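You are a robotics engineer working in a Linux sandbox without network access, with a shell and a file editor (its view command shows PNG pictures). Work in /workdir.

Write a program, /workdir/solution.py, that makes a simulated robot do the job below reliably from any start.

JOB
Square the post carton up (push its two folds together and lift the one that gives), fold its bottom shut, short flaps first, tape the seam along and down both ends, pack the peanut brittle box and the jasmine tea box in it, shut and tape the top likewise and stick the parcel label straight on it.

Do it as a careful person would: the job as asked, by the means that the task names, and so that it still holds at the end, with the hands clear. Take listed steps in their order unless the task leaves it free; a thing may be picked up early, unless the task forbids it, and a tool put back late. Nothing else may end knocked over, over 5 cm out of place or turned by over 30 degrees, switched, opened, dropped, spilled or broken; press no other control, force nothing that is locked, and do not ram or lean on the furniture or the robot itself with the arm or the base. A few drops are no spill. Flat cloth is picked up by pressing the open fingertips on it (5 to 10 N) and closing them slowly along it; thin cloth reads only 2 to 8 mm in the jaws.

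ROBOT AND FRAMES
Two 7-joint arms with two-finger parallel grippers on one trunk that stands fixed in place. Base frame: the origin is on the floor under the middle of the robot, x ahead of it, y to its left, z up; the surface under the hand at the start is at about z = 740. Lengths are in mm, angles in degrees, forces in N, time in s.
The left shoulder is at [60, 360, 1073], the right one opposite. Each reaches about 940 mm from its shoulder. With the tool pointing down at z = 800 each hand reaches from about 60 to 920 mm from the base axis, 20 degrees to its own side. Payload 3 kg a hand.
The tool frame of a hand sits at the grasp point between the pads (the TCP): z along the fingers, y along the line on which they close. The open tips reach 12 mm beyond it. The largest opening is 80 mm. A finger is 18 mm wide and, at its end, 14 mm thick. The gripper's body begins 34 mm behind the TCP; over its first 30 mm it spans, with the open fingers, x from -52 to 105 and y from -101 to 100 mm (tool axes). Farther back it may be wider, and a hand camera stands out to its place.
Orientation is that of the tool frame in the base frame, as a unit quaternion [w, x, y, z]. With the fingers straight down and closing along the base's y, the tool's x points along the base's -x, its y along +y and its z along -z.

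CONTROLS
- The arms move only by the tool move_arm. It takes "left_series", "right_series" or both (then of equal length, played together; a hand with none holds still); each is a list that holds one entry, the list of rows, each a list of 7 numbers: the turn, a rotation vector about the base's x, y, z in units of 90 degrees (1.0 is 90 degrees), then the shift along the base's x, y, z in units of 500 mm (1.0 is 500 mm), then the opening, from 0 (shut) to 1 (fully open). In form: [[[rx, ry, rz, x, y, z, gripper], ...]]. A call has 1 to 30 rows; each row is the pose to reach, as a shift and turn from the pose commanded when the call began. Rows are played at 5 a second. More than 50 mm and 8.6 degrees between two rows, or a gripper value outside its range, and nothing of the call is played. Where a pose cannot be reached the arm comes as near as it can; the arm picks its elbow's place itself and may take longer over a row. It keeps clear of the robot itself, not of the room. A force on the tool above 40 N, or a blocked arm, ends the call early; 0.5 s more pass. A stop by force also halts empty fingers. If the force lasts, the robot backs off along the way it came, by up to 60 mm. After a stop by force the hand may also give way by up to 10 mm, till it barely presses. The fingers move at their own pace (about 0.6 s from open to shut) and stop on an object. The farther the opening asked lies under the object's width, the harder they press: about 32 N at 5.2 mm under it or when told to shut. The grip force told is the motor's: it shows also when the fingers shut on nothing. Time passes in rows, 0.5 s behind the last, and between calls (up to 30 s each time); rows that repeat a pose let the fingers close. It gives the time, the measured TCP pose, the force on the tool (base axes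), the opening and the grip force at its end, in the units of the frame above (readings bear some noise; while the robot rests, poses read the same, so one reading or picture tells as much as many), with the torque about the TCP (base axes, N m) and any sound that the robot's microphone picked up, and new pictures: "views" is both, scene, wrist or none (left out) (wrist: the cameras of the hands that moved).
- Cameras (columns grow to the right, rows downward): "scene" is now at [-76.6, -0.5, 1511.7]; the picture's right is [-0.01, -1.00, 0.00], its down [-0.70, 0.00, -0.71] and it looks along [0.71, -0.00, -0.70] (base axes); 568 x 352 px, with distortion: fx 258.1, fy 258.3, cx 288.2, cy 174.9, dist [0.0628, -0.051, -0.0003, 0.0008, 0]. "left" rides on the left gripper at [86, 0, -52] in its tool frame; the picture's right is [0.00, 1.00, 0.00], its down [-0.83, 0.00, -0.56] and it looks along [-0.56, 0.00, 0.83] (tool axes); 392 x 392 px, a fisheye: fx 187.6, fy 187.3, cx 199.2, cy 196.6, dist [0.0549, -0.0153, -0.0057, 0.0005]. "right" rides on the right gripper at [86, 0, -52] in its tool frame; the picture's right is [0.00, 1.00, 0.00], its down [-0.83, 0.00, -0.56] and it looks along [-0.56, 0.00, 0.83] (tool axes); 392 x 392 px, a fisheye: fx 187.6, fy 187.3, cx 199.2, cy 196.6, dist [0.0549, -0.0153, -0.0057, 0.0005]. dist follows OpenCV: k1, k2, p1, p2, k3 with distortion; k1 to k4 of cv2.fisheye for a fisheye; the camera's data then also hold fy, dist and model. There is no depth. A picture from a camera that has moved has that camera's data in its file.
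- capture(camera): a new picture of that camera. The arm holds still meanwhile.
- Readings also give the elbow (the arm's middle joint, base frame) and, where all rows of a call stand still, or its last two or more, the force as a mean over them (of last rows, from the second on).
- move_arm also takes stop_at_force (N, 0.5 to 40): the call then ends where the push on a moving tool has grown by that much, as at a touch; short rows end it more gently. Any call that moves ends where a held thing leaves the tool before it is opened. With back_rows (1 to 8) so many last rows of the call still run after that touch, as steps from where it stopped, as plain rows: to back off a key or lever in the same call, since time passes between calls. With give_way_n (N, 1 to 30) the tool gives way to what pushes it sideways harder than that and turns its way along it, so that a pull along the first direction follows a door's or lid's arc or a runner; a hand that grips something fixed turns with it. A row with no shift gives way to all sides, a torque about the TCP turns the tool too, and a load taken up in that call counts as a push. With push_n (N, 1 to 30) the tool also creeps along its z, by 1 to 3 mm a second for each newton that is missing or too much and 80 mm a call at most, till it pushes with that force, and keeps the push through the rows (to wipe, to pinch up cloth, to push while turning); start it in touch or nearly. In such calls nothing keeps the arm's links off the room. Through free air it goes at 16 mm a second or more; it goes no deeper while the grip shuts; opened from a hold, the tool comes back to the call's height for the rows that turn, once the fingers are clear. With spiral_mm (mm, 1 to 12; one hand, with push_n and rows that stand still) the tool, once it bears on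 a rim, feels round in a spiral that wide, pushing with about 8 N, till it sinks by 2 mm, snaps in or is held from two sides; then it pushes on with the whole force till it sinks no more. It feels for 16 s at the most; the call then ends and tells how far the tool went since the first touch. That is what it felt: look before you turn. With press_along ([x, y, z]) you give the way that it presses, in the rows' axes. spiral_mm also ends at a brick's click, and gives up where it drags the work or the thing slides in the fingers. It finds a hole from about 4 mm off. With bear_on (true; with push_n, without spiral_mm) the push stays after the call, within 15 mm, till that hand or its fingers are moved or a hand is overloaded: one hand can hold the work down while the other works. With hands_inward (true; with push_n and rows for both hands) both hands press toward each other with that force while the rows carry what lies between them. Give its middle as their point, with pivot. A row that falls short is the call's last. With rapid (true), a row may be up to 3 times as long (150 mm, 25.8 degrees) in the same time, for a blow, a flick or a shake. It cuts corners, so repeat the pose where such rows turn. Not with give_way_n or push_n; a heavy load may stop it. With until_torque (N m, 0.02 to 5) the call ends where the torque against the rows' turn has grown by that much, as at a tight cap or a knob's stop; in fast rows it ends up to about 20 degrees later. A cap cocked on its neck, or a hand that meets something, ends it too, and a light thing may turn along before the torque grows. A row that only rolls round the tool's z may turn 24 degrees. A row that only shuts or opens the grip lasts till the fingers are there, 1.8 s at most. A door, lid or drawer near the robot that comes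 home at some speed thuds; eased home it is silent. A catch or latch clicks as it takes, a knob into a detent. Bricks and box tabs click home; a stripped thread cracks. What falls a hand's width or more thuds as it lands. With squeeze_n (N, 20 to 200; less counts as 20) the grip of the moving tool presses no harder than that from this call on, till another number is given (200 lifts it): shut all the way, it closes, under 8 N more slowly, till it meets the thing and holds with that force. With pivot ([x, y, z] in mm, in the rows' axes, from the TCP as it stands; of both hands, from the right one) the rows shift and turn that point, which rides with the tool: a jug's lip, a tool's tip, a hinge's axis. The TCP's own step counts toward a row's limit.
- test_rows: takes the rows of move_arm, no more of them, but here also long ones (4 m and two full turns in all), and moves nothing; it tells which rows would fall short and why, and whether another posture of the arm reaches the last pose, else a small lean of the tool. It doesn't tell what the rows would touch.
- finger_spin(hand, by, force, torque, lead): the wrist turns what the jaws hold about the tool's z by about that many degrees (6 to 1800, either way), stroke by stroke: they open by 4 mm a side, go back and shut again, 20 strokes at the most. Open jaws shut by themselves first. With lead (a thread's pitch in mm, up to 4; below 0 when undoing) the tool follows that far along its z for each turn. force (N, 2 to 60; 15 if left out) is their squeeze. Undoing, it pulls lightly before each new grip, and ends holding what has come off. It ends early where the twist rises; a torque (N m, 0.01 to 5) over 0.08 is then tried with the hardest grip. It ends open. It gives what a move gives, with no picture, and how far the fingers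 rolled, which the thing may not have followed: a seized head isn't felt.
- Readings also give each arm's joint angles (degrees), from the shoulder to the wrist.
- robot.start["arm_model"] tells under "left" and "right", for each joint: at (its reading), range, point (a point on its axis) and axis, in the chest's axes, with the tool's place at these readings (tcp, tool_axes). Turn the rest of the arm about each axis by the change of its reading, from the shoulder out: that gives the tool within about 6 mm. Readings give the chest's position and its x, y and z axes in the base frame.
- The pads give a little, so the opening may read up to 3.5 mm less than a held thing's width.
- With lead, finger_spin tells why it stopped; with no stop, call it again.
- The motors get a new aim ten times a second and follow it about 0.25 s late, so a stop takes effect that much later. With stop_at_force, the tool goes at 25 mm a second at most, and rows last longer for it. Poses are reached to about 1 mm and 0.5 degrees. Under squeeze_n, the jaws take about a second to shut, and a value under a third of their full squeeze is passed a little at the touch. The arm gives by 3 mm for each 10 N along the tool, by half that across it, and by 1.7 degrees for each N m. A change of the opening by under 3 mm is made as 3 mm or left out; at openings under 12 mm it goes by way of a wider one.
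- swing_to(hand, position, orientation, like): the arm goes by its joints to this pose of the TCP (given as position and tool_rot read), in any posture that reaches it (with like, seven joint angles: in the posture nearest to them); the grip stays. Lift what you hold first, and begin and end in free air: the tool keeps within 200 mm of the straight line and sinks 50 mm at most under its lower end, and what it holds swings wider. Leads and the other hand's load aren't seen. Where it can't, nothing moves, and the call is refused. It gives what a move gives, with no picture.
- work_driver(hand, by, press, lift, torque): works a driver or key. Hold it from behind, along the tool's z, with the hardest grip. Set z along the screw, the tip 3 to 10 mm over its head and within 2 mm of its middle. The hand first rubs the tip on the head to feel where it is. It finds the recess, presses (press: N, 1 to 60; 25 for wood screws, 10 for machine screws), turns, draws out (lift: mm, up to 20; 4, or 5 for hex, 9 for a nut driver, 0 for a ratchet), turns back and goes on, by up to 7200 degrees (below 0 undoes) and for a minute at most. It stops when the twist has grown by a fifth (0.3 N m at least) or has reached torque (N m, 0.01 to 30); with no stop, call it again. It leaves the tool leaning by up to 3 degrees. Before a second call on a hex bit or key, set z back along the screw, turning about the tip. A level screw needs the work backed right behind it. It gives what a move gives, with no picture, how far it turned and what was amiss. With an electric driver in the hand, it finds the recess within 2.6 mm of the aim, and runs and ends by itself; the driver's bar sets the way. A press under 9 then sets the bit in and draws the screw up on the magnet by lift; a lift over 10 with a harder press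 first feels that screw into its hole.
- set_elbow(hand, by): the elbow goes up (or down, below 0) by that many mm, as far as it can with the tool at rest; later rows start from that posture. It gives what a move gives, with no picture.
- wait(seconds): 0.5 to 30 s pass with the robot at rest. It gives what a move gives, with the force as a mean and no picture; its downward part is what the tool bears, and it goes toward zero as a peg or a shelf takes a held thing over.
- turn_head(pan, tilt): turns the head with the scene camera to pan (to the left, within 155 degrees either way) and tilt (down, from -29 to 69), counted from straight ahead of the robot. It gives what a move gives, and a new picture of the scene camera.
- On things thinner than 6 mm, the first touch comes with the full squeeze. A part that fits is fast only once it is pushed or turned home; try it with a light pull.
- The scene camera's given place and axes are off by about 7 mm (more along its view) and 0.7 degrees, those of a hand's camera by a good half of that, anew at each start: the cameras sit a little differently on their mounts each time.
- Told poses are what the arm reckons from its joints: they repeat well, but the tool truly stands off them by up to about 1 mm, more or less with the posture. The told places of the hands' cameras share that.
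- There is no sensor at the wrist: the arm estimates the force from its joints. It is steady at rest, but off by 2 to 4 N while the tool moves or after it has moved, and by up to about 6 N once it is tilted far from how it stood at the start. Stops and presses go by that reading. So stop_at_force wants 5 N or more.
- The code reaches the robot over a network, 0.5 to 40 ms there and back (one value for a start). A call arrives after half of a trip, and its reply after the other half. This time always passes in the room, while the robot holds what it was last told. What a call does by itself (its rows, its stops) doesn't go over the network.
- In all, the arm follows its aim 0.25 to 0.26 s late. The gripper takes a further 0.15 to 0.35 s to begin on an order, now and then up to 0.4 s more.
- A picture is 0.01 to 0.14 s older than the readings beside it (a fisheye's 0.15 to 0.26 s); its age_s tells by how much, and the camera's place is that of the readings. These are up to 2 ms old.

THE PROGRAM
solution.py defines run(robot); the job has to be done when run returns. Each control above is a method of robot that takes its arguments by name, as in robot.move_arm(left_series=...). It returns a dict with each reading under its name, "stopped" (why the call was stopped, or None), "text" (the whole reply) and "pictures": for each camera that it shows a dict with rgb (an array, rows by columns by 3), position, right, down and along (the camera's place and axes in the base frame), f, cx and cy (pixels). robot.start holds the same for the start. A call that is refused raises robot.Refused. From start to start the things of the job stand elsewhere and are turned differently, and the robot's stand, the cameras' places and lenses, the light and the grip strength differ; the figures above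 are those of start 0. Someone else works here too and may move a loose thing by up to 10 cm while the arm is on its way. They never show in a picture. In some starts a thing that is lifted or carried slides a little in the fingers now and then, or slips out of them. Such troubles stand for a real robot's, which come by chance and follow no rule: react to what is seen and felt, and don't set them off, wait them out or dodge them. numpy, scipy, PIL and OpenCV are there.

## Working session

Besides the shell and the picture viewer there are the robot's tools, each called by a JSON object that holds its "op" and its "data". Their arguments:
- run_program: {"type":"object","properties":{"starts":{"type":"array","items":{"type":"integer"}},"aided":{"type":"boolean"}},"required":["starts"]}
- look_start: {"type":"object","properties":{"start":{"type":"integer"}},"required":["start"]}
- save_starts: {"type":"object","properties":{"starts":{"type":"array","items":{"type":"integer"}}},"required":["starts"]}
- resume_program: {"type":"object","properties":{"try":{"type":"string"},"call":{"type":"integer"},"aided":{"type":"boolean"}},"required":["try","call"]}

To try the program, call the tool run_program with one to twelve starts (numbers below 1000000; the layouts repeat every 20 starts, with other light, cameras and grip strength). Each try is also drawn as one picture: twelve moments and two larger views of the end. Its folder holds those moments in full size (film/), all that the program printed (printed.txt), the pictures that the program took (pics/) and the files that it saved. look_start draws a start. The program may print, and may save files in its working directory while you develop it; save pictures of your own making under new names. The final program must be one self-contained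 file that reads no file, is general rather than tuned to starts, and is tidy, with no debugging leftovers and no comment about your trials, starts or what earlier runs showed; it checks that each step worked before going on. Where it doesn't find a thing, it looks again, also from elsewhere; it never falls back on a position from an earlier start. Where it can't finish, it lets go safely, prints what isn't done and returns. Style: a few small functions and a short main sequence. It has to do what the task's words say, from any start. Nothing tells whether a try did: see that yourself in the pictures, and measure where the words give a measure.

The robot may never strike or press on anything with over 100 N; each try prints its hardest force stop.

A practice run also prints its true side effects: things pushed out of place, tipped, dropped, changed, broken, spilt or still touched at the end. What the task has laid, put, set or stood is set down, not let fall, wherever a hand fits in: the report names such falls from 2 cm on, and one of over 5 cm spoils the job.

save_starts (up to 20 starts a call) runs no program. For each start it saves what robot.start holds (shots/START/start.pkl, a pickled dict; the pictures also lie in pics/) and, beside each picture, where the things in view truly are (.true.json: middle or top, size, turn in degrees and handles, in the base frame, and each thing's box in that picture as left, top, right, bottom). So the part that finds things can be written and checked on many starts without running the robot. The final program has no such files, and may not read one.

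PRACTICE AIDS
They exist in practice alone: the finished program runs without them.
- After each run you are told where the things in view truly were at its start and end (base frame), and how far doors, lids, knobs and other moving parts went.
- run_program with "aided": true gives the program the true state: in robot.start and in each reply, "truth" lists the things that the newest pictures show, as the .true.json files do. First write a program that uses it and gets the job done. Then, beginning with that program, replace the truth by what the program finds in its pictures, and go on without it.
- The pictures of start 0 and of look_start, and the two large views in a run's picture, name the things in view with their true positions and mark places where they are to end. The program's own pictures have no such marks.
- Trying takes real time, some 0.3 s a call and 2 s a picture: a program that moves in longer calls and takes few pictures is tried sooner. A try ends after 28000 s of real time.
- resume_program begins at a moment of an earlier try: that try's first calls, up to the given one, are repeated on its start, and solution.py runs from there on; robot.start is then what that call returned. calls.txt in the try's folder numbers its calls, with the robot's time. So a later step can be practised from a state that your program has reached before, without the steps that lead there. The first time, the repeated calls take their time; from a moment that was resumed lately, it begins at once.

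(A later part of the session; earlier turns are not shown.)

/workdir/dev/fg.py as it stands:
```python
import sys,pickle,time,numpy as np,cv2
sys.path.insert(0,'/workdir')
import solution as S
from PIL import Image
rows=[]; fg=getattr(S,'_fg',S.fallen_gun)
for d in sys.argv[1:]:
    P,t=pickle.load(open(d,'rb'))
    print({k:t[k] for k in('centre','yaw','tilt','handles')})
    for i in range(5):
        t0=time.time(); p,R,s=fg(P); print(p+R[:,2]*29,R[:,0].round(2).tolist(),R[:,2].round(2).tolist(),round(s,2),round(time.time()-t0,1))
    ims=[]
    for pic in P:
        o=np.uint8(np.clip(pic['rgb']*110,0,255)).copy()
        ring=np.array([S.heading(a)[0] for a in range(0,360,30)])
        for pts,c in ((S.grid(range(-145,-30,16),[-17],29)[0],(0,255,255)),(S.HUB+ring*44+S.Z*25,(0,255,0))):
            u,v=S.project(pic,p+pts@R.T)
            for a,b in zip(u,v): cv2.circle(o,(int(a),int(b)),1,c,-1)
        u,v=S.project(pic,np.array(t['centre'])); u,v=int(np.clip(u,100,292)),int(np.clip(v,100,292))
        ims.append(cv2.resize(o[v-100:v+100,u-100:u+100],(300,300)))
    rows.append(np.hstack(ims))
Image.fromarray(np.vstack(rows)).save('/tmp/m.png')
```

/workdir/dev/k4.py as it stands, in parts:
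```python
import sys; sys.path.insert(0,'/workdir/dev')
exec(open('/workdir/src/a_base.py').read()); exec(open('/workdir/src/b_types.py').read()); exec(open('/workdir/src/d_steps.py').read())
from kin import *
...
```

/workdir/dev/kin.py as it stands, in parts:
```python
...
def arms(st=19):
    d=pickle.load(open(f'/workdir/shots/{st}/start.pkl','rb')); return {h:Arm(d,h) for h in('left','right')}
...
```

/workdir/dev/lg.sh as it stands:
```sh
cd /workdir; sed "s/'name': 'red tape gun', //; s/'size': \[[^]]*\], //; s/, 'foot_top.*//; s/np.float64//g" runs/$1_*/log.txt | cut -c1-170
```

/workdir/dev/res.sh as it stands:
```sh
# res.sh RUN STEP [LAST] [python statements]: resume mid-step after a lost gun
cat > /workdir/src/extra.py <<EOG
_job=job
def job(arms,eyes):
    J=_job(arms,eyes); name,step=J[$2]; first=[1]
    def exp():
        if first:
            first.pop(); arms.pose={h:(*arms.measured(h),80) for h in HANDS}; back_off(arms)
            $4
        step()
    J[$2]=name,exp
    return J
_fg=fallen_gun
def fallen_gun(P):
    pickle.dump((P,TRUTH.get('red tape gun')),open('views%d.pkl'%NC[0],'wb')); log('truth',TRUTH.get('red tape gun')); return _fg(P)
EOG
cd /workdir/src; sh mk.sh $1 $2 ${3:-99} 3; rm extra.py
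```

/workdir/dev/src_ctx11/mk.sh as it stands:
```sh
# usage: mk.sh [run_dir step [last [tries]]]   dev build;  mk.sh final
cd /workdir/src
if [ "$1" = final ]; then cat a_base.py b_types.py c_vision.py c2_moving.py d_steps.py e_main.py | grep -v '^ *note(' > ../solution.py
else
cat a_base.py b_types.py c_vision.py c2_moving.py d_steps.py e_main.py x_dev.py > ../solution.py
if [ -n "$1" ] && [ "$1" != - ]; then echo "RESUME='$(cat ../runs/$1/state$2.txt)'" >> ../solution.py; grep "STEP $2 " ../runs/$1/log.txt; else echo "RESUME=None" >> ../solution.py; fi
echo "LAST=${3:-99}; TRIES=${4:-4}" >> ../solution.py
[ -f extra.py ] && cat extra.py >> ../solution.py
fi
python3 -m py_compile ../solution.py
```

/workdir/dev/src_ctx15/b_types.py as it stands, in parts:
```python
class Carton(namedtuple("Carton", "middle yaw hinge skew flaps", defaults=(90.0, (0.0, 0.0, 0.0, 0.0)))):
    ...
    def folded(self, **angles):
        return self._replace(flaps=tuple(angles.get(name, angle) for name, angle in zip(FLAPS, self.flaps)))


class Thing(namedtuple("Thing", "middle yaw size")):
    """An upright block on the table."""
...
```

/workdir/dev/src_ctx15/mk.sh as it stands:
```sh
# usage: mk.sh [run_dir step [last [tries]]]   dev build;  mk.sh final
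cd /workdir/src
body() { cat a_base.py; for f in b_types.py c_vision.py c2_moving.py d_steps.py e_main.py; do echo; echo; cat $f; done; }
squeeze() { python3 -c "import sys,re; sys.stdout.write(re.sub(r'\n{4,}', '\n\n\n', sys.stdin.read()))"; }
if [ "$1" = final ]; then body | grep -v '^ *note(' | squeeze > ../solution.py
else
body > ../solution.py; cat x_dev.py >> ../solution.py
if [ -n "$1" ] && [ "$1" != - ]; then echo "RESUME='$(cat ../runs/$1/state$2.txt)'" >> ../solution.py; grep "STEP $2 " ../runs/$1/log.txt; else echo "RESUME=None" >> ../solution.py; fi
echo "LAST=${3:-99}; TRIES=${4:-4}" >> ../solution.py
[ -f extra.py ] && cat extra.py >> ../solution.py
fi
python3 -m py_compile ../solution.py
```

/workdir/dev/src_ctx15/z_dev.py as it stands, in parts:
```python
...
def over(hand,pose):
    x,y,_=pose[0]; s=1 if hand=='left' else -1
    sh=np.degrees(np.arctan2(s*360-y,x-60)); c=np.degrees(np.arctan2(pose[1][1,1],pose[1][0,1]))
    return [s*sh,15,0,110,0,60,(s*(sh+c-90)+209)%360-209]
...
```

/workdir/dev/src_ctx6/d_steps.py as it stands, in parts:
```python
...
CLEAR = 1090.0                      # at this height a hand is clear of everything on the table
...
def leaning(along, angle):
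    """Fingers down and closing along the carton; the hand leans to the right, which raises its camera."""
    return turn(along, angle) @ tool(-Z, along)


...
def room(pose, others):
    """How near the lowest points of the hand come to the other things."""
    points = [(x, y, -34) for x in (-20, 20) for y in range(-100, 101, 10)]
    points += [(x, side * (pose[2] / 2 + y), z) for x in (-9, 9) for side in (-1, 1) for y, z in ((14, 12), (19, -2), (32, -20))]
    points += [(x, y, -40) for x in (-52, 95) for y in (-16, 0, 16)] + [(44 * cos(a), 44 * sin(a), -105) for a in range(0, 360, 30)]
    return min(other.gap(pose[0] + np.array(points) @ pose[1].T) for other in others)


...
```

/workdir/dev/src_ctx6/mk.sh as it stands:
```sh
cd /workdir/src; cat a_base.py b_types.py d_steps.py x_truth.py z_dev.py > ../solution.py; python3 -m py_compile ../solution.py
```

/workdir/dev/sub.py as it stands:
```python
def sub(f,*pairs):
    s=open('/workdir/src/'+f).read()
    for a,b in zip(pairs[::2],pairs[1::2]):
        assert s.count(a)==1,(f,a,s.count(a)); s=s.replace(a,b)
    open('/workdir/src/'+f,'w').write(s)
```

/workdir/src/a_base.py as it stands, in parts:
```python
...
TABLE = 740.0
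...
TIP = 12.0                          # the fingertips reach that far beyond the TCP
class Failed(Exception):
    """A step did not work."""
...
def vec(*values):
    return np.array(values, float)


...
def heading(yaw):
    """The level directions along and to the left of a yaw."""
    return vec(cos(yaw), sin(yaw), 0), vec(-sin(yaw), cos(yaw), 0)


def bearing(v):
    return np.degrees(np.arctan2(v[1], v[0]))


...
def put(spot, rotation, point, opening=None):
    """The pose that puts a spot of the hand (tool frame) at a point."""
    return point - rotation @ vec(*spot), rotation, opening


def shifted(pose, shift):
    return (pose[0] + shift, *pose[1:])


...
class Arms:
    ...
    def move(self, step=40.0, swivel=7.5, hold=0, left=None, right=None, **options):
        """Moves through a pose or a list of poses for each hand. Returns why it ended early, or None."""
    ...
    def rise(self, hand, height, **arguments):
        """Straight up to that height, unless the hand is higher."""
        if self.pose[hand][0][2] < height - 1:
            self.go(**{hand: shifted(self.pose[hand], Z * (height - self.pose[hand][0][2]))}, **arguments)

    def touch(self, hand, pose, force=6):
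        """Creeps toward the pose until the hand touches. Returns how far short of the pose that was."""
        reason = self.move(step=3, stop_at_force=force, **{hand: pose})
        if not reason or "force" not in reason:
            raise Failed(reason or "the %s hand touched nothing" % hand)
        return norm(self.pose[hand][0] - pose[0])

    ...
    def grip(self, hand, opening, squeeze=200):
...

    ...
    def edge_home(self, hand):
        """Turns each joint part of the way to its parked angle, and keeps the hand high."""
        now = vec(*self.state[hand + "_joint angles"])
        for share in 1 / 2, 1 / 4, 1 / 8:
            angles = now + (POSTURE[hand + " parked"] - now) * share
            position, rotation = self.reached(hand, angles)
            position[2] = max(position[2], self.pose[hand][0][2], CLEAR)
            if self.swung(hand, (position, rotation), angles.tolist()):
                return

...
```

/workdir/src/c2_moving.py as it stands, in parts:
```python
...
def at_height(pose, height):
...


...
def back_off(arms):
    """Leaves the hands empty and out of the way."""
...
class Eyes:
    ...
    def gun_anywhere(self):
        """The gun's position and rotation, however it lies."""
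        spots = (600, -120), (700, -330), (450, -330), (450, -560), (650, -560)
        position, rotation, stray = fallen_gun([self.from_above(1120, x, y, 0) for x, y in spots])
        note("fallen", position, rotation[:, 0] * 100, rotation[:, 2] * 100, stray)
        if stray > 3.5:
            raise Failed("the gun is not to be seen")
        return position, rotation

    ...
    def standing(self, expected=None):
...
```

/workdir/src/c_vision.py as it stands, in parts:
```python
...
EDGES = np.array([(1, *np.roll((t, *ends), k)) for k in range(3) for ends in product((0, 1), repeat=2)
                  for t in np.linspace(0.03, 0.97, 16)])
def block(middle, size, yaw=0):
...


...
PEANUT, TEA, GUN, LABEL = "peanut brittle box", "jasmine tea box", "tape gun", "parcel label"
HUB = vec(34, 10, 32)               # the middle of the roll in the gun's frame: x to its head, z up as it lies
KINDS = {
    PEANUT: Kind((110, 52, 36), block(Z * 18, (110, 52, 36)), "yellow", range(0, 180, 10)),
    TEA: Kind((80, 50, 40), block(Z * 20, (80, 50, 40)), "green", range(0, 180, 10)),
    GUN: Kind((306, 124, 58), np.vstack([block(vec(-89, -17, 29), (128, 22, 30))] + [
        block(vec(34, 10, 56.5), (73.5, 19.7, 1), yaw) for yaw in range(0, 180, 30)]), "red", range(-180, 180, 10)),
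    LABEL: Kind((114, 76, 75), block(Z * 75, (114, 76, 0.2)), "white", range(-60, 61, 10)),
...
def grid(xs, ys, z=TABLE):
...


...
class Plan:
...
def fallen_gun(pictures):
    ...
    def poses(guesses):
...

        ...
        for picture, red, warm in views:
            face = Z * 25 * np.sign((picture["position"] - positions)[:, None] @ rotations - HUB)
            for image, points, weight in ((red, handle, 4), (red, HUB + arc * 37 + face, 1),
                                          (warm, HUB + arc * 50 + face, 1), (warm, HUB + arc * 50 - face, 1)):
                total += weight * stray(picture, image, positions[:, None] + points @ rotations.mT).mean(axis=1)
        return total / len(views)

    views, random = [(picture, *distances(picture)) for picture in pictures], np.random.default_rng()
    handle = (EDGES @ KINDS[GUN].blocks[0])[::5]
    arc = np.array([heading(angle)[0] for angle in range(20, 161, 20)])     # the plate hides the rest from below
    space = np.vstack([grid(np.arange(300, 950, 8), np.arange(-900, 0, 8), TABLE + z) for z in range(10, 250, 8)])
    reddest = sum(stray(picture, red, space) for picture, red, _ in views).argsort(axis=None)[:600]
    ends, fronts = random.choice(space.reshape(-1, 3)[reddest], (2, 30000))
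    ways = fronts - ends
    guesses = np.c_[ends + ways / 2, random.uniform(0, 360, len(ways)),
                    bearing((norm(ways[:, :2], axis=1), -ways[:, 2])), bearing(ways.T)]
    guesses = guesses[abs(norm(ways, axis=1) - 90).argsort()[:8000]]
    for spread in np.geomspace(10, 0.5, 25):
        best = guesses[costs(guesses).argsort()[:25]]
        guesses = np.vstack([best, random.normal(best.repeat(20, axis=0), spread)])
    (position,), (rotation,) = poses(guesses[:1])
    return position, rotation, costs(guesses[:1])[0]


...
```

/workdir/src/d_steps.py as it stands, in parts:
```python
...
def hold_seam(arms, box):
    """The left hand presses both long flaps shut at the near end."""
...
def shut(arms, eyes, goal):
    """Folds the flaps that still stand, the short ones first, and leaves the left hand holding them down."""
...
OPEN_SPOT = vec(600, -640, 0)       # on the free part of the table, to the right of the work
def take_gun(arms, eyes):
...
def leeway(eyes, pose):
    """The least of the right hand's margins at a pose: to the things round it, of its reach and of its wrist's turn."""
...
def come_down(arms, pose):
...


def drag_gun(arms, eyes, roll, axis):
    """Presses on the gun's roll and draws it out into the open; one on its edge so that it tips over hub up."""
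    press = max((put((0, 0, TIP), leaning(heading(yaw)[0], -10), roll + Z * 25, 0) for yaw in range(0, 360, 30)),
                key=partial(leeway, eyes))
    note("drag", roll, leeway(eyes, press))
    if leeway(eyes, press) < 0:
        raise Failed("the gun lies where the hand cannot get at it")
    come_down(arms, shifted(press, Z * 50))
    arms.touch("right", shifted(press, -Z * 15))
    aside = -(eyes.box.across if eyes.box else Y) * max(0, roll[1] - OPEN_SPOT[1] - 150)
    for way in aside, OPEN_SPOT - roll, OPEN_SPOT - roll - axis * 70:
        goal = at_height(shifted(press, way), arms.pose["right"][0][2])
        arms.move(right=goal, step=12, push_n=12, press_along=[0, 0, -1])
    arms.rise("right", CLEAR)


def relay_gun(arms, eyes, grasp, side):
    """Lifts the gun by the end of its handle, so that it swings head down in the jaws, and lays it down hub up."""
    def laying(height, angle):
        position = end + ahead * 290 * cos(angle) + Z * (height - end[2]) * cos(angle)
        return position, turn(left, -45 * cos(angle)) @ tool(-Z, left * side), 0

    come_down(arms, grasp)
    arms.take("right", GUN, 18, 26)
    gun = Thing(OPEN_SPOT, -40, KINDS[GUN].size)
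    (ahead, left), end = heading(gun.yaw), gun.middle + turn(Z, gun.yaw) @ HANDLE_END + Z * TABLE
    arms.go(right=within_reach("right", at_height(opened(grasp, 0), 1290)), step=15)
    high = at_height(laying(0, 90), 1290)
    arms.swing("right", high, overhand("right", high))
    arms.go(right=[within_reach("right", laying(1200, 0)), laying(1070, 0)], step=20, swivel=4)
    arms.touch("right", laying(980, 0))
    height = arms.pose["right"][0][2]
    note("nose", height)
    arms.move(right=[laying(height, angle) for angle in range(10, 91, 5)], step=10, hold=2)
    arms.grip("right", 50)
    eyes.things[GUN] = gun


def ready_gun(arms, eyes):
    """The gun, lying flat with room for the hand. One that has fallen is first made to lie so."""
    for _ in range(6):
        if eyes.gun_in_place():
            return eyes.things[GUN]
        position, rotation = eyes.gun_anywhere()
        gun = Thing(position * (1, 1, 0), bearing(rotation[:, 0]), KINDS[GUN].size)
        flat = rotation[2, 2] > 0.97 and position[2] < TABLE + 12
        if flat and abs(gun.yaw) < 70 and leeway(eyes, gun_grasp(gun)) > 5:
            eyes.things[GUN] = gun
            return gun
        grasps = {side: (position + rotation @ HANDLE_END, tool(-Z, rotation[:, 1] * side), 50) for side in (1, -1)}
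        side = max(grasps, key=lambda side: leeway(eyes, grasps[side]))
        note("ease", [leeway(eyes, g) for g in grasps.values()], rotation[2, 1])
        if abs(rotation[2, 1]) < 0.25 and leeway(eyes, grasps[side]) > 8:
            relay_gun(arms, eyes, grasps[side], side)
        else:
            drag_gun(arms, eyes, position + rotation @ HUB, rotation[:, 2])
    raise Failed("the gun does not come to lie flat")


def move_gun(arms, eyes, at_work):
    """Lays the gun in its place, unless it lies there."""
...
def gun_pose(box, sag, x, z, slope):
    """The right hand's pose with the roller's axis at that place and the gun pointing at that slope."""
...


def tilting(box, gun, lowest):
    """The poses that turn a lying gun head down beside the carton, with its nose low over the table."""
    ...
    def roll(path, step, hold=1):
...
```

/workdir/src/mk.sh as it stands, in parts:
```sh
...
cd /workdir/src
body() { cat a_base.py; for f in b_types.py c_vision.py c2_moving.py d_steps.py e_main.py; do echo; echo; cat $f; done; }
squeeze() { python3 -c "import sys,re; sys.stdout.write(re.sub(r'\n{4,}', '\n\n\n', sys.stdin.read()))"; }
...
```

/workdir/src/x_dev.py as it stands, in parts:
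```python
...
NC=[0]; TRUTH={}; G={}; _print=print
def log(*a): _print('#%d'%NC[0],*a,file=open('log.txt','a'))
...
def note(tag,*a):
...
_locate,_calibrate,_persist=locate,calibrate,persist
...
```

View /tmp/m.png

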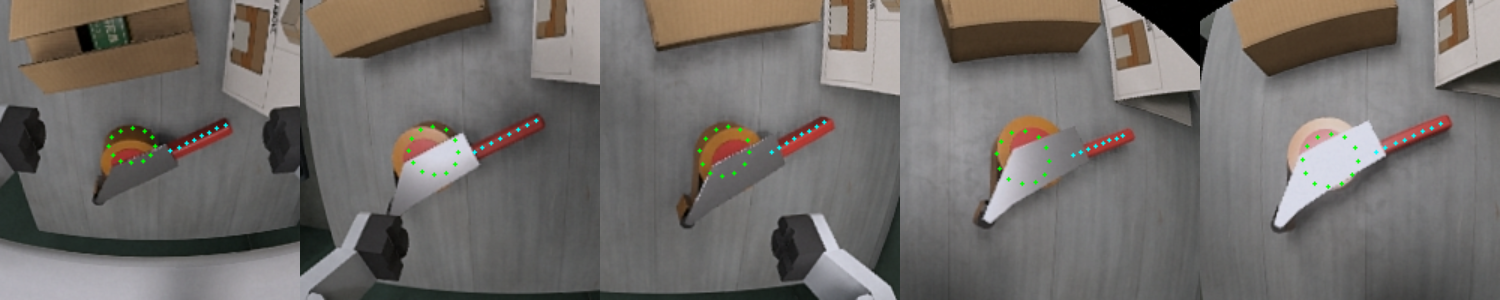

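```bash
cd /workdir/dev; python3 - <<'EOF'
from sub import sub
sub('c_vision.py','''    handle = (EDGES @ KINDS[GUN].blocks[0])[::5]
    arc = np.array([heading(angle)[0] for angle in range(20, 161, 20)])     # the plate hides the rest from below
''','''    handle = (EDGES @ block(vec(-104, -17, 29), (98, 22, 30))[0])[::5]      # the plate hides the rest from below
    arc = np.array([heading(angle)[0] for angle in range(20, 131, 15)])
''','ways, axis=1) - 90)','ways, axis=1) - 75)')
s=open('/workdir/src/d_steps.py').read()
a=s.index('def drag_gun'); b=s.index('def relay_gun')
s=s[:a]+'''def drag_gun(arms, eyes, roll, rotation):
    """Presses on the gun's roll, draws it out into the open and turns it ahead. One on its edge is tipped over."""
    def path(yaw):
        return [put((0, 0, TIP), leaning(heading(yaw + change)[0], -10), point * (1, 1, 0) + Z * (roll[2] + 25), 40)
                for point, change in ((roll, 0), (aside, 0), (OPEN_SPOT, swivel), (tipped, swivel))]

    def worst(poses):
        return min(leeway(eyes, pose) for pose in poses)

    aside = roll - (eyes.box.across if eyes.box else Y) * max(0, roll[1] - OPEN_SPOT[1] - 150)
    tipped, swivel = OPEN_SPOT - rotation[:, 2] * 70, np.clip(-bearing(rotation[:, 0]), -70, 70)
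    press, *poses = max(map(path, range(0, 360, 15)), key=worst)
    note("drag", roll, leeway(eyes, press), worst(poses))
    if leeway(eyes, press) < 0:
        raise Failed("the gun lies where the hand cannot get at it")
    come_down(arms, shifted(press, Z * 50))
    arms.touch("right", shifted(press, -Z * 15))
    for pose in poses:
        arms.move(right=at_height(pose, arms.pose["right"][0][2]), step=12, swivel=5, push_n=12, press_along=[0, 0, -1])
    arms.rise("right", CLEAR)


'''+s[b:]
s=s.replace("position + rotation @ HUB, rotation[:, 2])","position + rotation @ HUB, rotation)")
open('/workdir/src/d_steps.py','w').write(s)
EOF
sed -i 's/range(5)/range(3)/' fg.py; sh res.sh 133_start249 13 14 "eyes.box=eyes.box.folded(left=45,right=45,near=85,far=85)"; cd ..; python3 dev/fg.py runs/137_start239/views40*.pkl runs/137_start239/views43*.pkl runs/13[45]_*/views.pkl runs/139_start249/views{389,415,439}.pkl
```

```text
#367 STEP 13 shut and tape the top
{'centre': [556.0, -448.0, 789.0], 'yaw': -174.0, 'tilt': 90, 'handles': [[649.0, -438.0, 772.0]]}
[ 553.5 -444.9  798.4] [-0.9, -0.07, 0.43] [0.09, -1.0, 0.02] 0.95 0.8
[ 554.2 -444.4  798.5] [-0.9, -0.07, 0.43] [0.1, -0.99, 0.04] 0.96 0.7
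[ 554.  -444.8  798.4] [-0.9, -0.07, 0.44] [0.1, -0.99, 0.03] 0.95 0.6
{'centre': [556.0, -497.0, 767.0], 'yaw': 174.0, 'tilt': 176, 'handles': [[648.0, -524.0, 761.0]]}
[ 553.3 -496.7  769.6] [-0.99, 0.1, 0.08] [-0.07, 0.11, -0.99] 0.46 0.7
[ 552.9 -496.7  770. ] [-0.99, 0.09, 0.08] [-0.07, 0.11, -0.99] 0.46 0.6
[ 552.7 -496.8  769.5] [-0.99, 0.1, 0.08] [-0.07, 0.11, -0.99] 0.46 0.7
{'centre': [566.0, -416.0, 769.0], 'yaw': -155.0, 'tilt': 0, 'handles': [[644.0, -361.0, 769.0]]}
[ 560.2 -414.2  765.7] [-0.92, -0.4, -0.04] [-0.04, 0.0, 1.0] 0.39 0.6
[ 560.6 -414.3  765.9] [-0.92, -0.4, -0.04] [-0.05, 0.02, 1.0] 0.38 0.6
[ 560.  -413.8  766.1] [-0.92, -0.4, -0.03] [-0.03, -0.0, 1.0] 0.39 0.6
{'centre': [537.0, -416.0, 807.0], 'yaw': -63.0, 'tilt': 33, 'handles': [[486.0, -350.0, 852.0]]}
[ 533.4 -418.2  797.3] [0.36, -0.79, -0.49] [0.48, -0.29, 0.83] 0.21 0.7
[ 533.4 -418.3  796.5] [0.36, -0.79, -0.49] [0.47, -0.3, 0.83] 0.21 0.7
[ 533.5 -418.1  797.2] [0.36, -0.8, -0.49] [0.48, -0.29, 0.83] 0.21 0.7
{'centre': [585.0, -410.0, 789.0], 'yaw': -167.0, 'tilt': 90, 'handles': [[677.0, -389.0, 772.0]]}
[ 584.1 -407.1  795.8] [-0.9, -0.16, 0.41] [0.22, -0.97, 0.09] 0.95 0.6
[ 584.4 -407.5  795.6] [-0.89, -0.17, 0.41] [0.21, -0.97, 0.07] 0.95 0.6
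[ 584.5 -407.5  795.3] [-0.89, -0.16, 0.42] [0.21, -0.97, 0.08] 0.95 0.6
{'centre': [594.0, -473.0, 767.0], 'yaw': -154.0, 'tilt': 176, 'handles': [[686.0, -448.0, 761.0]]}
[ 593.3 -477.2  767.4] [-0.89, -0.45, 0.09] [-0.1, -0.01, -1.0] 0.68 0.7
[ 592.9 -477.3  767.6] [-0.89, -0.45, 0.09] [-0.09, -0.01, -1.0] 0.67 0.7
[ 593.3 -477.5  767.8] [-0.89, -0.45, 0.09] [-0.09, -0.02, -1.0] 0.68 0.7
{'centre': [630.0, -588.0, 767.0], 'yaw': -154.0, 'tilt': 176, 'handles': [[721.0, -562.0, 761.0]]}
[ 630.5 -594.8  771.9] [-0.87, -0.47, 0.14] [-0.06, -0.18, -0.98] 0.56 0.7
[ 630.4 -594.3  771.9] [-0.87, -0.47, 0.15] [-0.06, -0.19, -0.98] 0.56 0.7
[ 630.1 -594.7  771.6] [-0.87, -0.46, 0.14] [-0.07, -0.18, -0.98] 0.56 0.7
```

```bash
cd /workdir/dev; sed -i 's/if stray > 3.5:/if stray > 2.5:/' ../src/c2_moving.py; sh res.sh 133_start249 13 14 "eyes.box=eyes.box.folded(left=45,right=45,near=85,far=85)"
```

```text
#367 STEP 13 shut and tape the top
```

{"op": "resume_program", "data": {"try": "133_start249", "call": 446, "aided": true}}

```text
start 249: the program ran to its end; ended at 1402 s after 284 calls; force stops 0; side effects: none; picture: runs/140_start249/film.png
truly, at the start (base frame, mm): post carton middle [569.0, -109.0, 742.0], turned -100.0 degrees; peanut brittle box middle [418.0, 150.0, 758.0], turned 177.0 degrees; post carton inside top [525.0, -101.0, 818.0], turned -100.0 degrees; jasmine tea box middle [502.0, 292.0, 760.0], turned -157.0 degrees; parcel label middle [584.0, 135.0, 815.0], turned -94.0 degrees; post carton back wall middle [542.0, -256.0, 751.0], turned to 178.0 degrees (shut 90.0, open 0.0); post carton back bottom flap middle [455.0, -241.0, 751.0], turned to 0.0 degrees (shut 90.0, open 0.0); post carton back top flap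 middle [630.0, -272.0, 751.0], turned to 0.0 degrees (shut 90.0, open 0.0); post carton left wall middle [575.0, -74.0, 748.0], turned to 2.0 degrees (shut 90.0, open 0.0); post carton front bottom flap middle [482.0, -93.0, 742.0], turned to 0.0 degrees (shut 90.0, open 0.0); post carton front top flap middle [656.0, -125.0, 742.0], turned to 0.0 degrees (shut 90.0, open 0.0); red tape gun middle [499.0, -435.0, 769.0], turned -6.0 degrees; post carton left bottom flap middle [492.0, -59.0, 748.0], turned to 0.0 degrees (shut 90.0, open 0.0); label feeder middle [609.0, 134.0, 777.0], turned -94.0 degrees; post carton left top flap middle [659.0, -90.0, 748.0], turned to 0.0 degrees (shut 90.0, open 0.0); leaflet middle [824.0, -150.0, 873.0], turned -92.0 degrees
truly, at the end (base frame, mm): post carton middle [551.0, -292.0, 792.0], turned -168.0 degrees; jasmine tea box middle [535.0, -219.0, 799.0], turned -78.0 degrees; parcel label middle [584.0, 135.0, 815.0], turned -94.0 degrees; red tape gun middle [472.0, -413.0, 827.0], turned -120.0 degrees; post carton front top flap middle [544.0, -262.0, 866.0], turned to 52.6 degrees (shut 90.0, open 0.0); post carton right top flap middle [462.0, -233.0, 841.0], turned to 87.2 degrees (shut 90.0, open 0.0)
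truly, parts that move: post carton back wall turns from 90 (shut) to 0 (open) degrees: 178 at the start, 90.1 to 178 on the way, 90.1 at the end; post carton back bottom flap turns from 90 (shut) to 0 (open) degrees: 0 at the start, 0 to 90 on the way, 90 at the end; post carton back top flap turns from 90 (shut) to 0 (open) degrees: 0 at the start, 0 to 90.3 on the way, 52.5 at the end; post carton left wall turns from 90 (shut) to 0 (open) degrees: 2 at the start, 2 to 89.9 on the way, 89.9 at the end; post carton front bottom flap turns from 90 (shut) to 0 (open) degrees: 0 at the start, 0 to 0 on the way, 0 at the end; post carton front top flap turns from 90 (shut) to 0 (open) degrees: 0 at the start, 0 to 90.3 on the way, 52.6 at the end; post carton left bottom flap turns from 90 (shut) to 0 (open) degrees: 0 at the start, 0 to 0 on the way, 0 at the end; post carton left top flap turns from 90 (shut) to 0 (open) degrees: 0 at the start, 0 to 87.2 on the way, 87.2 at the end
#393 Backing off: stopped in row 14 (right hand): the force on the tool changed by as much as was asked; the commanded pose now lies on the row's line, as far along as the tool got
#494 Backing off: stopped in row 14 (right hand): the force on the tool changed by as much as was asked; the commanded pose now lies on the row's line, as far along as the tool got
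#647 Backing off: stopped in row 14 (right hand): the force on the tool changed by as much as was asked; the commanded pose now lies on the row's line, as far along as the tool got
#651 NOT DONE shut and tape the top
```

```bash
sh /workdir/dev/lg.sh 140 | head -40
```

```text
#367 STEP 13 shut and tape the top
#376   see red fish [ 264.7 -743.2 -180. ] 0.00 [ 472. -411. -120.]
#389 truth {'centre': [472.0, -411.0, 827.0], 'yaw': -120.0, 'tilt': 90
#389 fallen [ 438.9 -399.5  818.9] [-38.7 -55.  -74. ] [ 80.5 -59.3   1.9] 0.80912143
#389 ease [(71.27974019485035), (58.72025980514968)] -0.6721607628392235
#389 drag [ 456.  -431.3  787.6] 57.61475219518352 57.47301091774284
#393 Backing off: stopped in row 14 (right hand): the force on the tool changed by as much as was asked; the commanded pose now lies on the row's line, as far along as th
#399   see red fish [ 264.7 -743.2 -180. ] 0.00 [ 472. -411. -120.]
#412 truth {'centre': [472.0, -411.0, 827.0], 'yaw': -120.0, 'tilt': 90
#412 fallen [ 438.5 -400.6  820.3] [-38.8 -55.7 -73.4] [ 81.2 -58.4   1.4] 0.7929483
#412 ease [(72.16460140850825), (57.83539859149175)] -0.6788038862944964
#412 drag [ 455.7 -432.3  789. ] 58.51261828595187 57.47301091774284
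#425   see red fish [ 264.7 -743.2 -180. ] 0.00 [ 472. -411. -120.]
#438 truth {'centre': [472.0, -411.0, 827.0], 'yaw': -120.0, 'tilt': 90
#438 fallen [ 438.5 -400.6  819.3] [-38.4 -55.2 -74. ] [ 81.3 -58.2   1.2] 0.7737936
#438 ease [(72.48110529437736), (57.51889470562264)] -0.6724115691239503
#438 drag [ 455.8 -432.   787.8] 58.227183494903414 57.47301091774284
#451   see red fish [ 264.7 -743.2 -180. ] 0.00 [ 472. -412. -120.]
#464 truth {'centre': [472.0, -412.0, 827.0], 'yaw': -120.0, 'tilt': 90
#464 fallen [ 439.3 -401.7  821.6] [-38.2 -56.2 -73.4] [ 82.6 -56.4   0.3] 0.7851697
#464 ease [(74.15318529959228), (55.846814700407776)] -0.6794544860926395
#464 drag [ 456.9 -432.8  789.9] 57.97551145916084 57.47301091774284
#477   see red fish [ 264.7 -743.2 -180. ] 0.00 [ 472. -412. -120.]
#490 truth {'centre': [472.0, -412.0, 827.0], 'yaw': -120.0, 'tilt': 90
#490 fallen [ 439.9 -398.7  818.7] [-38.9 -54.3 -74.4] [ 79.4 -60.7   2.8] 0.7979816
#490 ease [(69.80735355744122), (60.19264644255878)] -0.667744881714909
#490 drag [ 456.7 -430.8  787.7] 56.70974905229184 57.47301091774284
#494 Backing off: stopped in row 14 (right hand): the force on the tool changed by as much as was asked; the commanded pose now lies on the row's line, as far along as th
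#500   see red fish [ 264.7 -743.2 -180. ] 0.00 [ 472. -412. -120.]
#513 truth {'centre': [472.0, -412.0, 827.0], 'yaw': -120.0, 'tilt': 90
#513 fallen [ 438.3 -400.5  819.1] [-39.7 -55.3 -73.3] [ 79.3 -60.9   3. ] 0.8134661
#513 ease [(69.59595992350535), (60.40404007649465)] -0.6798606651914972
#513 drag [ 454.8 -433.1  788.3] 59.682339923948845 57.47301091774284
#526   see red fish [ 264.7 -743.2 -180. ] 0.00 [ 472. -412. -120.]
#539 truth {'centre': [472.0, -412.0, 827.0], 'yaw': -120.0, 'tilt': 90
#539 fallen [ 439.1 -400.8  819.2] [-37.8 -55.6 -74. ] [ 81.  -58.5   2.6] 0.7754135
#539 ease [(71.43869652958762), (58.56130347041238)] -0.6723566028587471
#539 drag [ 456.6 -432.5  788.2] 57.971260380602196 57.47301091774284
#552   see red fish [ 264.7 -743.2 -180. ] 0.00 [ 472. -412. -120.]
#565 truth {'centre': [472.0, -412.0, 827.0], 'yaw': -120.0, 'tilt': 90
```

```bash
cd /workdir/dev; python3 - <<'EOF'
from sub import sub
sub('d_steps.py','''def drag_gun(arms, eyes, roll, rotation):''','''def drag_gun(arms, eyes, position, rotation):''',
'''        return min(leeway(eyes, pose) for pose in poses)

''','''        return min(room(poses[0], handle) + 10, *(leeway(eyes, pose) for pose in poses))

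    roll, points = position + rotation @ HUB, position + grid(range(-150, -49, 20), [-17], 29)[0] @ rotation.T
    handle = [Thing(point * (1, 1, 0), 0, (30, 30, point[2] + 15 - TABLE)) for point in points]
''',"position + rotation @ HUB, rotation)","position, rotation)",'worst(poses))','worst([press]+poses))')
EOF
sh res.sh 133_start249 13 14 "eyes.box=eyes.box.folded(left=45,right=45,near=85,far=85)"
```

```text
#367 STEP 13 shut and tape the top
```

{"op": "resume_program", "data": {"try": "140_start249", "call": 468, "aided": true}}

```text
start 249: the program ran to its end; ended at 1124 s after 110 calls; force stops 0; side effects: none; picture: runs/141_start249/film.png
truly, at the start (base frame, mm): post carton middle [569.0, -109.0, 742.0], turned -100.0 degrees; peanut brittle box middle [418.0, 150.0, 758.0], turned 177.0 degrees; post carton inside top [525.0, -101.0, 818.0], turned -100.0 degrees; jasmine tea box middle [502.0, 292.0, 760.0], turned -157.0 degrees; parcel label middle [584.0, 135.0, 815.0], turned -94.0 degrees; post carton back wall middle [542.0, -256.0, 751.0], turned to 178.0 degrees (shut 90.0, open 0.0); post carton back bottom flap middle [455.0, -241.0, 751.0], turned to 0.0 degrees (shut 90.0, open 0.0); post carton back top flap middle [630.0, -272.0, 751.0], turned to 0.0 degrees (shut 90.0, open 0.0); post carton left wall middle [575.0, -74.0, 748.0], turned to 2.0 degrees (shut 90.0, open 0.0); post carton front bottom flap middle [482.0, -93.0, 742.0], turned to 0.0 degrees (shut 90.0, open 0.0); post carton front top flap middle [656.0, -125.0, 742.0], turned to 0.0 degrees (shut 90.0, open 0.0); red tape gun middle [499.0, -435.0, 769.0], turned -6.0 degrees; post carton left bottom flap middle [492.0, -59.0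, 748.0], turned to 0.0 degrees (shut 90.0, open 0.0); label feeder middle [609.0, 134.0, 777.0], turned -94.0 degrees; post carton left top flap middle [659.0, -90.0, 748.0], turned to 0.0 degrees (shut 90.0, open 0.0); leaflet middle [824.0, -150.0, 873.0], turned -92.0 degrees
truly, at the end (base frame, mm): post carton middle [557.0, -290.0, 792.0], turned -167.0 degrees; parcel label middle [584.0, 135.0, 815.0], turned -94.0 degrees; red tape gun middle [499.0, -437.0, 769.0], turned -7.0 degrees; post carton front top flap middle [548.0, -253.0, 843.0], turned to 90.2 degrees (shut 90.0, open 0.0); post carton right top flap middle [467.0, -233.0, 839.0], turned to 90.0 degrees (shut 90.0, open 0.0); post carton right wall middle [430.0, -241.0, 792.0], turned to 89.8 degrees (shut 90.0, open 0.0); post carton back top flap middle [530.0, -178.0, 843.0], turned to 90.3 degrees (shut 90.0, open 0.0); post carton right bottom flap middle [467.0, -233.0, 745.0], turned to 89.7 degrees (shut 90.0, open 0.0); post carton back wall middle [521.0, -141.0, 792.0], turned to 90.2 degrees (shut 90.0, open 0.0)
truly, parts that move: post carton back wall turns from 90 (shut) to 0 (open) degrees: 178 at the start, 90.1 to 178 on the way, 90.2 at the end; post carton back bottom flap turns from 90 (shut) to 0 (open) degrees: 0 at the start, 0 to 90 on the way, 90 at the end; post carton back top flap turns from 90 (shut) to 0 (open) degrees: 0 at the start, 0 to 90.3 on the way, 90.3 at the end; post carton left wall turns from 90 (shut) to 0 (open) degrees: 2 at the start, 2 to 89.9 on the way, 89.8 at the end; post carton front bottom flap turns from 90 (shut) to 0 (open) degrees: 0 at the start, 0 to 90 on the way, 90 at the end; post carton front top flap turns from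 90 (shut) to 0 (open) degrees: 0 at the start, 0 to 90.3 on the way, 90.2 at the end; post carton left bottom flap turns from 90 (shut) to 0 (open) degrees: 0 at the start, 0 to 89.7 on the way, 89.7 at the end; post carton left top flap turns from 90 (shut) to 0 (open) degrees: 0 at the start, 0 to 90 on the way, 90 at the end
#477 DONE 1124.4
```

```bash
sh /workdir/dev/lg.sh 141 | head -30
```

```text
#367 STEP 13 shut and tape the top
#371   see red fish [ 599.5 -495.3  132.2] 0.79 [ 546. -446.  -64.]
#384 truth {'centre': [546.0, -446.0, 769.0], 'yaw': -64.0, 'tilt': 0
#384 fallen [ 544.8 -450.2  729.9] [ 39.9 -90.9 -11.7] [ -0.9 -13.1  99.1] 0.74179995
#388   see red fish [ 545.2 -447.5  -64.5] 0.99 [ 546. -446.  -64.]
#399   see red fish [ 499.2 -608.1   -6.9] 0.98 [ 499. -606.   -7.]
#403   see card fish [ 533.4 -217.3   11.9   90.    51.9   51.8   84.4   83.9] 1.00 [[550.0, -292.0, -168.0], 52, 52, 87, 87]
#411   see card fish [ 533.4 -218.6   12.4   90.1   90.    90.    90.    90. ] 1.00 [[551.0, -293.0, -168.0], 90, 90, 90, 90]
#415   see red fish [ 499.4 -607.8   -6.9] 0.98 [ 499. -606.   -7.]
#421 gun (array([-33.2,  17.5,  -1. ]), 90) 21.8 26.0
#424 sag 34.920634920634924 0.3635134725322006
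#437 wall -123.2850020801479
#443 gun (array([-34.9,  17.7,   0.3]), 1) 21.8 26.4
#454   see card fish [ 538.5 -216.2   13.3   90.1   90.    90.    90.    89.9] 0.87 [[557.0, -290.0, -167.0], 90, 90, 90, 90]
#457 taped -1 [2.84, 2.78, 2.74, 2.64, 2.46, 2.28, 2.19, 1.53, 1.46, 1.41]
#460 taped 1 [2.81, 2.75, 2.7, 2.52, 2.31, 2.07, 1.84, 1.55, 1.42, 1.38]
#460 STEP 14 put the gun back
#464   see red fish [ 502.  -608.3   -6.6] 0.98 [ 502. -606.   -6.]
#466   see red fish [ 502.2 -608.1   -6.6] 0.98 [ 502. -606.   -6.]
#477   see red fish [ 498.9 -438.2   -7. ] 0.98 [ 499. -437.   -7.]
#477 DONE 1124.4
```

```bash
cd /workdir/dev; cat > drops.sh <<'EOF'
# drops.sh RUN STEP SEED N: dev test of the recovery
cat > /workdir/src/extra.py <<EOG
_job=job
def job(arms,eyes):
    J=_job(arms,eyes)
    def exp():
        rng=np.random.default_rng($3)
        move_gun(arms,eyes,True); shut(arms,eyes,eyes.places['top' if $2>5 else 'bottom'])
        for i in range($4):
            if i: eyes.standing(eyes.box.folded(left=45,right=45)); hold_seam(arms,eyes.box)
            box=eyes.standing(eyes.box.folded(left=90,right=90,near=90,far=90)); gun=take_gun(arms,eyes)
            path=tilting(box,gun,1)+[shifted(gun_pose(box,0,60,50,-100),-box.across*140),shifted(gun_pose(box,0,100,50,-100),-box.across*70),gun_pose(box,0,138,50,-100),gun_pose(box,0,138,-30,-100)]
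            k=rng.choice([8,9,10,11,12,12,13,13,14,15,16]); arms.move(right=path[:k],step=30,swivel=6)
            arms.grip('right',50); n=NC[0]; back_off(arms)
            ok=_persist(arms,lambda:move_gun(arms,eyes,True),2); log('RESULT',i,k,ok,NC[0]-n)
            if not ok: return
    return J[:$2]+[('exp',exp)]
_fg=fallen_gun
def fallen_gun(P):
    pickle.dump((P,TRUTH.get('red tape gun')),open('views%d.pkl'%NC[0],'wb')); log('truth',TRUTH.get('red tape gun')); return _fg(P)
EOG
cd /workdir/src; sh mk.sh $1 $2 99 1; rm extra.py
EOF
cat > lg2.sh <<'EOF'
cd /workdir; grep -h "truth\|drag\|nose\|RESULT\|Backing\|Error\|DONE" runs/$1_*/log.txt | sed "s/'name': 'red tape gun', //; s/'size': \[[^]]*\], //; s/, 'foot_top.*//; s/np.float64//g; s/\(\.[0-9]\)[0-9]*/\1/g; s/[{}']//g; s/\.0\b//g" | cut -c1-130
EOF
sh drops.sh 133_start239 13 1 8
```

```text
#377 STEP 13 shut and tape the top
```

{"op": "resume_program", "data": {"try": "133_start239", "call": 377, "aided": true}}

```text
start 239: the program ran to its end; ended at 2035 s after 665 calls; force stops 11, the hardest at 40 N; side effects: none; picture: runs/142_start239/film.png
truly, at the start (base frame, mm): post carton middle [642.0, -225.0, 742.0], turned -90.0 degrees; peanut brittle box middle [614.0, 32.0, 758.0], turned -96.0 degrees; post carton inside top [597.0, -225.0, 818.0], turned -90.0 degrees; jasmine tea box middle [525.0, 179.0, 760.0], turned 162.0 degrees; parcel label middle [717.0, 30.0, 815.0], turned -90.0 degrees; post carton back bottom flap middle [553.0, -375.0, 751.0], turned to 0.0 degrees (shut 90.0, open 0.0); post carton back wall middle [642.0, -375.0, 751.0], turned to 178.0 degrees (shut 90.0, open 0.0); label feeder middle [743.0, 30.0, 777.0], turned -90.0 degrees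; post carton back top flap middle [731.0, -375.0, 751.0], turned to 0.0 degrees (shut 90.0, open 0.0); post carton front bottom flap middle [553.0, -225.0, 742.0], turned to 0.0 degrees (shut 90.0, open 0.0); post carton left bottom flap middle [557.0, -190.0, 748.0], turned to 0.0 degrees (shut 90.0, open 0.0); red tape gun middle [651.0, -636.0, 769.0], turned 10.0 degrees; post carton left wall middle [642.0, -190.0, 748.0], turned to 2.0 degrees (shut 90.0, open 0.0); post carton front top flap middle [731.0, -225.0, 742.0], turned to 0.0 degrees (shut 90.0, open 0.0); post carton left top flap middle [727.0, -190.0, 748.0], turned to 0.0 degrees (shut 90.0, open 0.0)
truly, at the end (base frame, mm): post carton middle [603.0, -315.0, 792.0], turned -174.0 degrees; peanut brittle box middle [594.0, -242.0, 761.0], turned -83.0 degrees; post carton inside top [595.0, -239.0, 748.0], turned -174.0 degrees; jasmine tea box middle [594.0, -241.0, 799.0], turned 96.0 degrees; parcel label middle [717.0, 30.0, 815.0], turned -90.0 degrees; post carton front top flap middle [600.0, -285.0, 866.0], turned to 52.5 degrees (shut 90.0, open 0.0); post carton right top flap middle [521.0, -247.0, 841.0], turned to 87.2 degrees (shut 90.0, open 0.0)
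truly, parts that move: post carton back bottom flap turns from 90 (shut) to 0 (open) degrees: 0 at the start, -2.1 to 90.3 on the way, 90 at the end; post carton back wall turns from 90 (shut) to 0 (open) degrees: 178 at the start, 47.5 to 178 on the way, 90.1 at the end; post carton back top flap turns from 90 (shut) to 0 (open) degrees: 0 at the start, -60.9 to 90.3 on the way, 52.5 at the end; post carton front bottom flap turns from 90 (shut) to 0 (open) degrees: 0 at the start, -1.5 to 90.3 on the way, 90 at the end; post carton left bottom flap turns from 90 (shut) to 0 (open) degrees: 0 at the start, 0 to 122.1 on the way, 89.7 at the end; post carton left wall turns from 90 (shut) to 0 (open) degrees: 2 at the start, 2 to 132.5 on the way, 89.9 at the end; post carton front top flap turns from 90 (shut) to 0 (open) degrees: 0 at the start, -61.2 to 90.3 on the way, 52.5 at the end; post carton left top flap turns from 90 (shut) to 0 (open) degrees: 0 at the start, 0 to 120.7 on the way, 87.2 at the end
#484 Backing off: stopped in row 30 (right hand): the force on the tool changed by as much as was asked; the commanded pose now lies on the row's line, as far along as the tool got
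#931 Backing off: the gun does not come to lie flat
#1023 Backing off: the gun is not to be seen
#1040 Backing off: the gun is not to be seen
#1042 DONE 2035.3
```

```bash
sh /workdir/dev/lg2.sh 142 | head -60
```

```text
#480 truth centre: [613, -638, 769], yaw: -1, tilt: 0
#480 drag [ 662.8 -705.5  674.3] 52.1 7.3
#484 Backing off: stopped in row 30 (right hand): the force on the tool changed by as much as was asked; the commanded pose now li
#503 truth centre: [613, -638, 769], yaw: -1, tilt: 0
#503 drag [ 664.1 -706.3  671.9] 50.1 7.5
#530 truth centre: [613, -636, 769], yaw: -1, tilt: 0
#530 drag [ 663.9 -705.1  674.1] 51.4 7.7
#557 truth centre: [587, -595, 769], yaw: 1, tilt: 0
#572 RESULT 0 12 True 114
#615 truth centre: [614, -402, 808], yaw: -131, tilt: 34
#615 drag [ 596.8 -428.8  784.7] 43.3 42.5
#641 truth centre: [619, -411, 804], yaw: -135, tilt: 31
#641 drag [ 599.6 -437.4  780.6] 52.1 42.5
#667 truth centre: [620, -414, 803], yaw: -137, tilt: 30
#667 drag [ 600.9 -439.8  781.2] 54.7 42.5
#693 truth centre: [627, -410, 769], yaw: -145, tilt: 0
#693 drag [ 598.5 -435.7  770.9] 50.3 42.1
#719 truth centre: [598, -605, 769], yaw: -89, tilt: 0
#730 nose 982.5
#750 RESULT 1 12 True 157
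#794 truth centre: [804, -400, 767], yaw: -96, tilt: 176
#794 drag [ 792.9 -436.   771.5] 61.5 50.9
#820 truth centre: [568, -606, 767], yaw: -25, tilt: 176
#820 drag [ 591.3 -631.4  763.9] 91.9 76.4
#846 truth centre: [571, -599, 767], yaw: -24, tilt: 176
#846 drag [ 595.8 -623.3  764.1] 91.1 75.3
#872 truth centre: [569, -604, 767], yaw: -18, tilt: 176
#872 drag [ 596.2 -626.6  763.8] 106.4 75.3
#896 truth centre: [569, -604, 767], yaw: -13, tilt: 176
#896 drag [ 598.4 -624.5  764.2] 76 75.9
#922 truth centre: [563, -604, 767], yaw: -2, tilt: 175
#922 drag [ 595.1 -617.3  764.5] 120.7 77.5
#931 Backing off: the gun does not come to lie flat
#948 truth centre: [562, -616, 767], yaw: 0, tilt: 175
#959 nose 1025.3
#979 RESULT 2 14 True 207
#1023 truth centre: [906, -246, 824], yaw: 164, tilt: 90
#1023 Backing off: the gun is not to be seen
#1040 truth centre: [906, -246, 824], yaw: 164, tilt: 90
#1040 Backing off: the gun is not to be seen
#1042 RESULT 3 16 False 41
#1042 DONE 2035.3
```

```bash
cd /workdir; grep -h "fallen\|ease" runs/142_*/log.txt | sed "s/np.float64//g; s/\(\.[0-9][0-9]\)[0-9]*/\1/g" | sed -n '1,2p;7,9p;18,32p'; awk '$1>=617 && $1<=624 || $1>=644 && $1<=650' runs/142_start239/joints.txt | sed 's/ L .* R / R /' | cut -c1-150; sed -i 's/range(3)/range(1)/' dev/fg.py; python3 dev/fg.py runs/142_start239/views{480,615,820,1023}.pkl
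```

```text
#480 fallen [ 628.7 -697.9  706.8] [ 16.  -67.6 -71.9] [96.3 26.6 -3.6] 1.21
#480 ease [(135.38), (-29.46)] -0.69
#557 fallen [ 588.8 -603.   737.7] [99.9 -2.4  4.8] [-4.6  8.8 99.5] 0.35
#615 fallen [ 610.4 -383.6  777.5] [-60.2 -64.6 -47. ] [ -3.6 -56.6  82.4] 0.11
#615 ease [(-38.64), (-38.64)] -0.31
#794 fallen [ 807.3 -399.5  798.7] [-11.  -98.5  13. ] [ -2.5 -12.8 -99.1] 0.53
#794 ease [(-43.82), (-43.82)] 0.01
#820 fallen [ 569.1 -599.5  791.5] [ 89.7 -44.2   0.4] [-12.4 -26.  -95.8] 0.49
#820 ease [(22.56), (105.13)] 0.28
#846 fallen [ 571.9 -592.5  791.7] [ 90.8 -41.9   2. ] [ -9.1 -24.3 -96.6] 0.49
#846 ease [(21.97), (100.24)] 0.25
#872 fallen [ 569.7 -597.1  790.4] [ 94.7 -32.    1.9] [ -8.4 -30.3 -94.9] 0.48
#872 ease [(12.98), (117.01)] 0.31
#896 fallen [ 569.  -597.6  790.6] [ 97.2 -23.5   3.2] [ -4.1 -30.2 -95.2] 0.49
#896 ease [(6.37), (123.62)] 0.30
#922 fallen [ 561.1 -597.7  791.7] [99.8 -5.1  3.5] [  2.  -25.7 -96.6] 0.52
#922 ease [(-8.01), (138.01)] 0.25
#948 fallen [ 560.4 -610.5  791.9] [99.9 -1.8  2.9] [  2.3 -24.  -97.1] 0.51
#948 ease [(-37.95), (142.04)] 0.23
#1023 fallen [ 928.7 -218.2  695.7] [ 60.6  17.8 -77.5] [ 78.1 -31.7  53.8] 2.57
617 swing_to R [-15, -3, 4, 121, 11, 59, -75] [596, -430, 1090] F[0, -1, 0] w39.8  
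618 move_arm R [-14, 7, 5, 130, 13, 38, -79] [595, -430, 941] F[0, 0, 0] w39.8  
619 move_arm R [-10, 16, 1, 131, 18, 30, -84] [595, -430, 871] F[0, 1, 0] w39.8  
620 move_arm R [-10, 19, 2, 131, 19, 27, -85] [595, -430, 847] F[0, 1, 0] w39.8 stopped in row 10 (right hand): the force on the tool change 
621 move_arm R [-16, 25, 1, 126, 20, 27, -92] [602, -491, 821] F[0, 1, -1] w39.8  
622 move_arm R [-33, 42, 6, 106, 0, 40, -150] [600, -624, 753] F[0, 0, 0] w39.8 stopped in row 15 (right hand): the force on the tool passed 
623 move_arm R [-32, 41, 7, 106, -2, 39, -153] [605, -611, 753] F[0, 1, 1] w39.8 stopped in row 2 (right hand): the force on the tool passed  
624 move_arm R [-35, 13, 10, 96, 1, 78, -154] [605, -611, 1089] F[0, -1, 0] w39.8  
644 move_arm R [-15, 8, 5, 129, 13, 39, -80] [598, -439, 942] F[0, 1, 0] w39.8  
645 move_arm R [-11, 17, 2, 130, 17, 29, -84] [598, -439, 867] F[0, 1, 0] w39.8  
646 move_arm R [-11, 20, 2, 130, 18, 26, -85] [598, -439, 843] F[0, 0, 0] w39.8 stopped in row 11 (right hand): the force on the tool change 
647 move_arm R [-16, 25, 2, 125, 19, 27, -91] [604, -491, 819] F[0, 0, -1] w39.8  
648 move_arm R [-34, 42, 7, 105, -1, 41, -153] [601, -631, 753] F[-1, 0, 0] w40.0 stopped in row 15 (right hand): the force on the tool passed 
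649 move_arm R [-34, 42, 7, 104, -2, 41, -153] [607, -622, 753] F[1, 0, 1] w39.8 stopped in row 3 (right hand): the force on the tool passed  
650 move_arm R [-36, 15, 10, 94, 1, 79, -153] [606, -622, 1089] F[1, 0, -1] w39.8  
{'centre': [613.0, -638.0, 769.0], 'yaw': -1.0, 'tilt': 0, 'handles': [[519.0, -654.0, 769.0]]}
[ 657.9 -690.6  704.6] [0.18, -0.67, -0.72] [0.95, 0.3, -0.04] 1.21 0.6
{'centre': [614.0, -402.0, 808.0], 'yaw': -131.0, 'tilt': 34, 'handles': [[655.0, -329.0, 853.0]]}
[ 609.6 -400.   801.5] [-0.6, -0.65, -0.47] [-0.02, -0.57, 0.82] 0.11 0.6
{'centre': [568.0, -606.0, 767.0], 'yaw': -25.0, 'tilt': 176, 'handles': [[491.0, -550.0, 761.0]]}
[ 565.8 -606.7  764.6] [0.9, -0.44, 0.01] [-0.12, -0.25, -0.96] 0.5 0.6
{'centre': [906.0, -246.0, 824.0], 'yaw': 164.0, 'tilt': 90, 'handles': [[966.0, -263.0, 895.0]]}
[ 950.9 -227.8  711.3] [0.61, 0.18, -0.78] [0.78, -0.33, 0.54] 2.58 0.6
```

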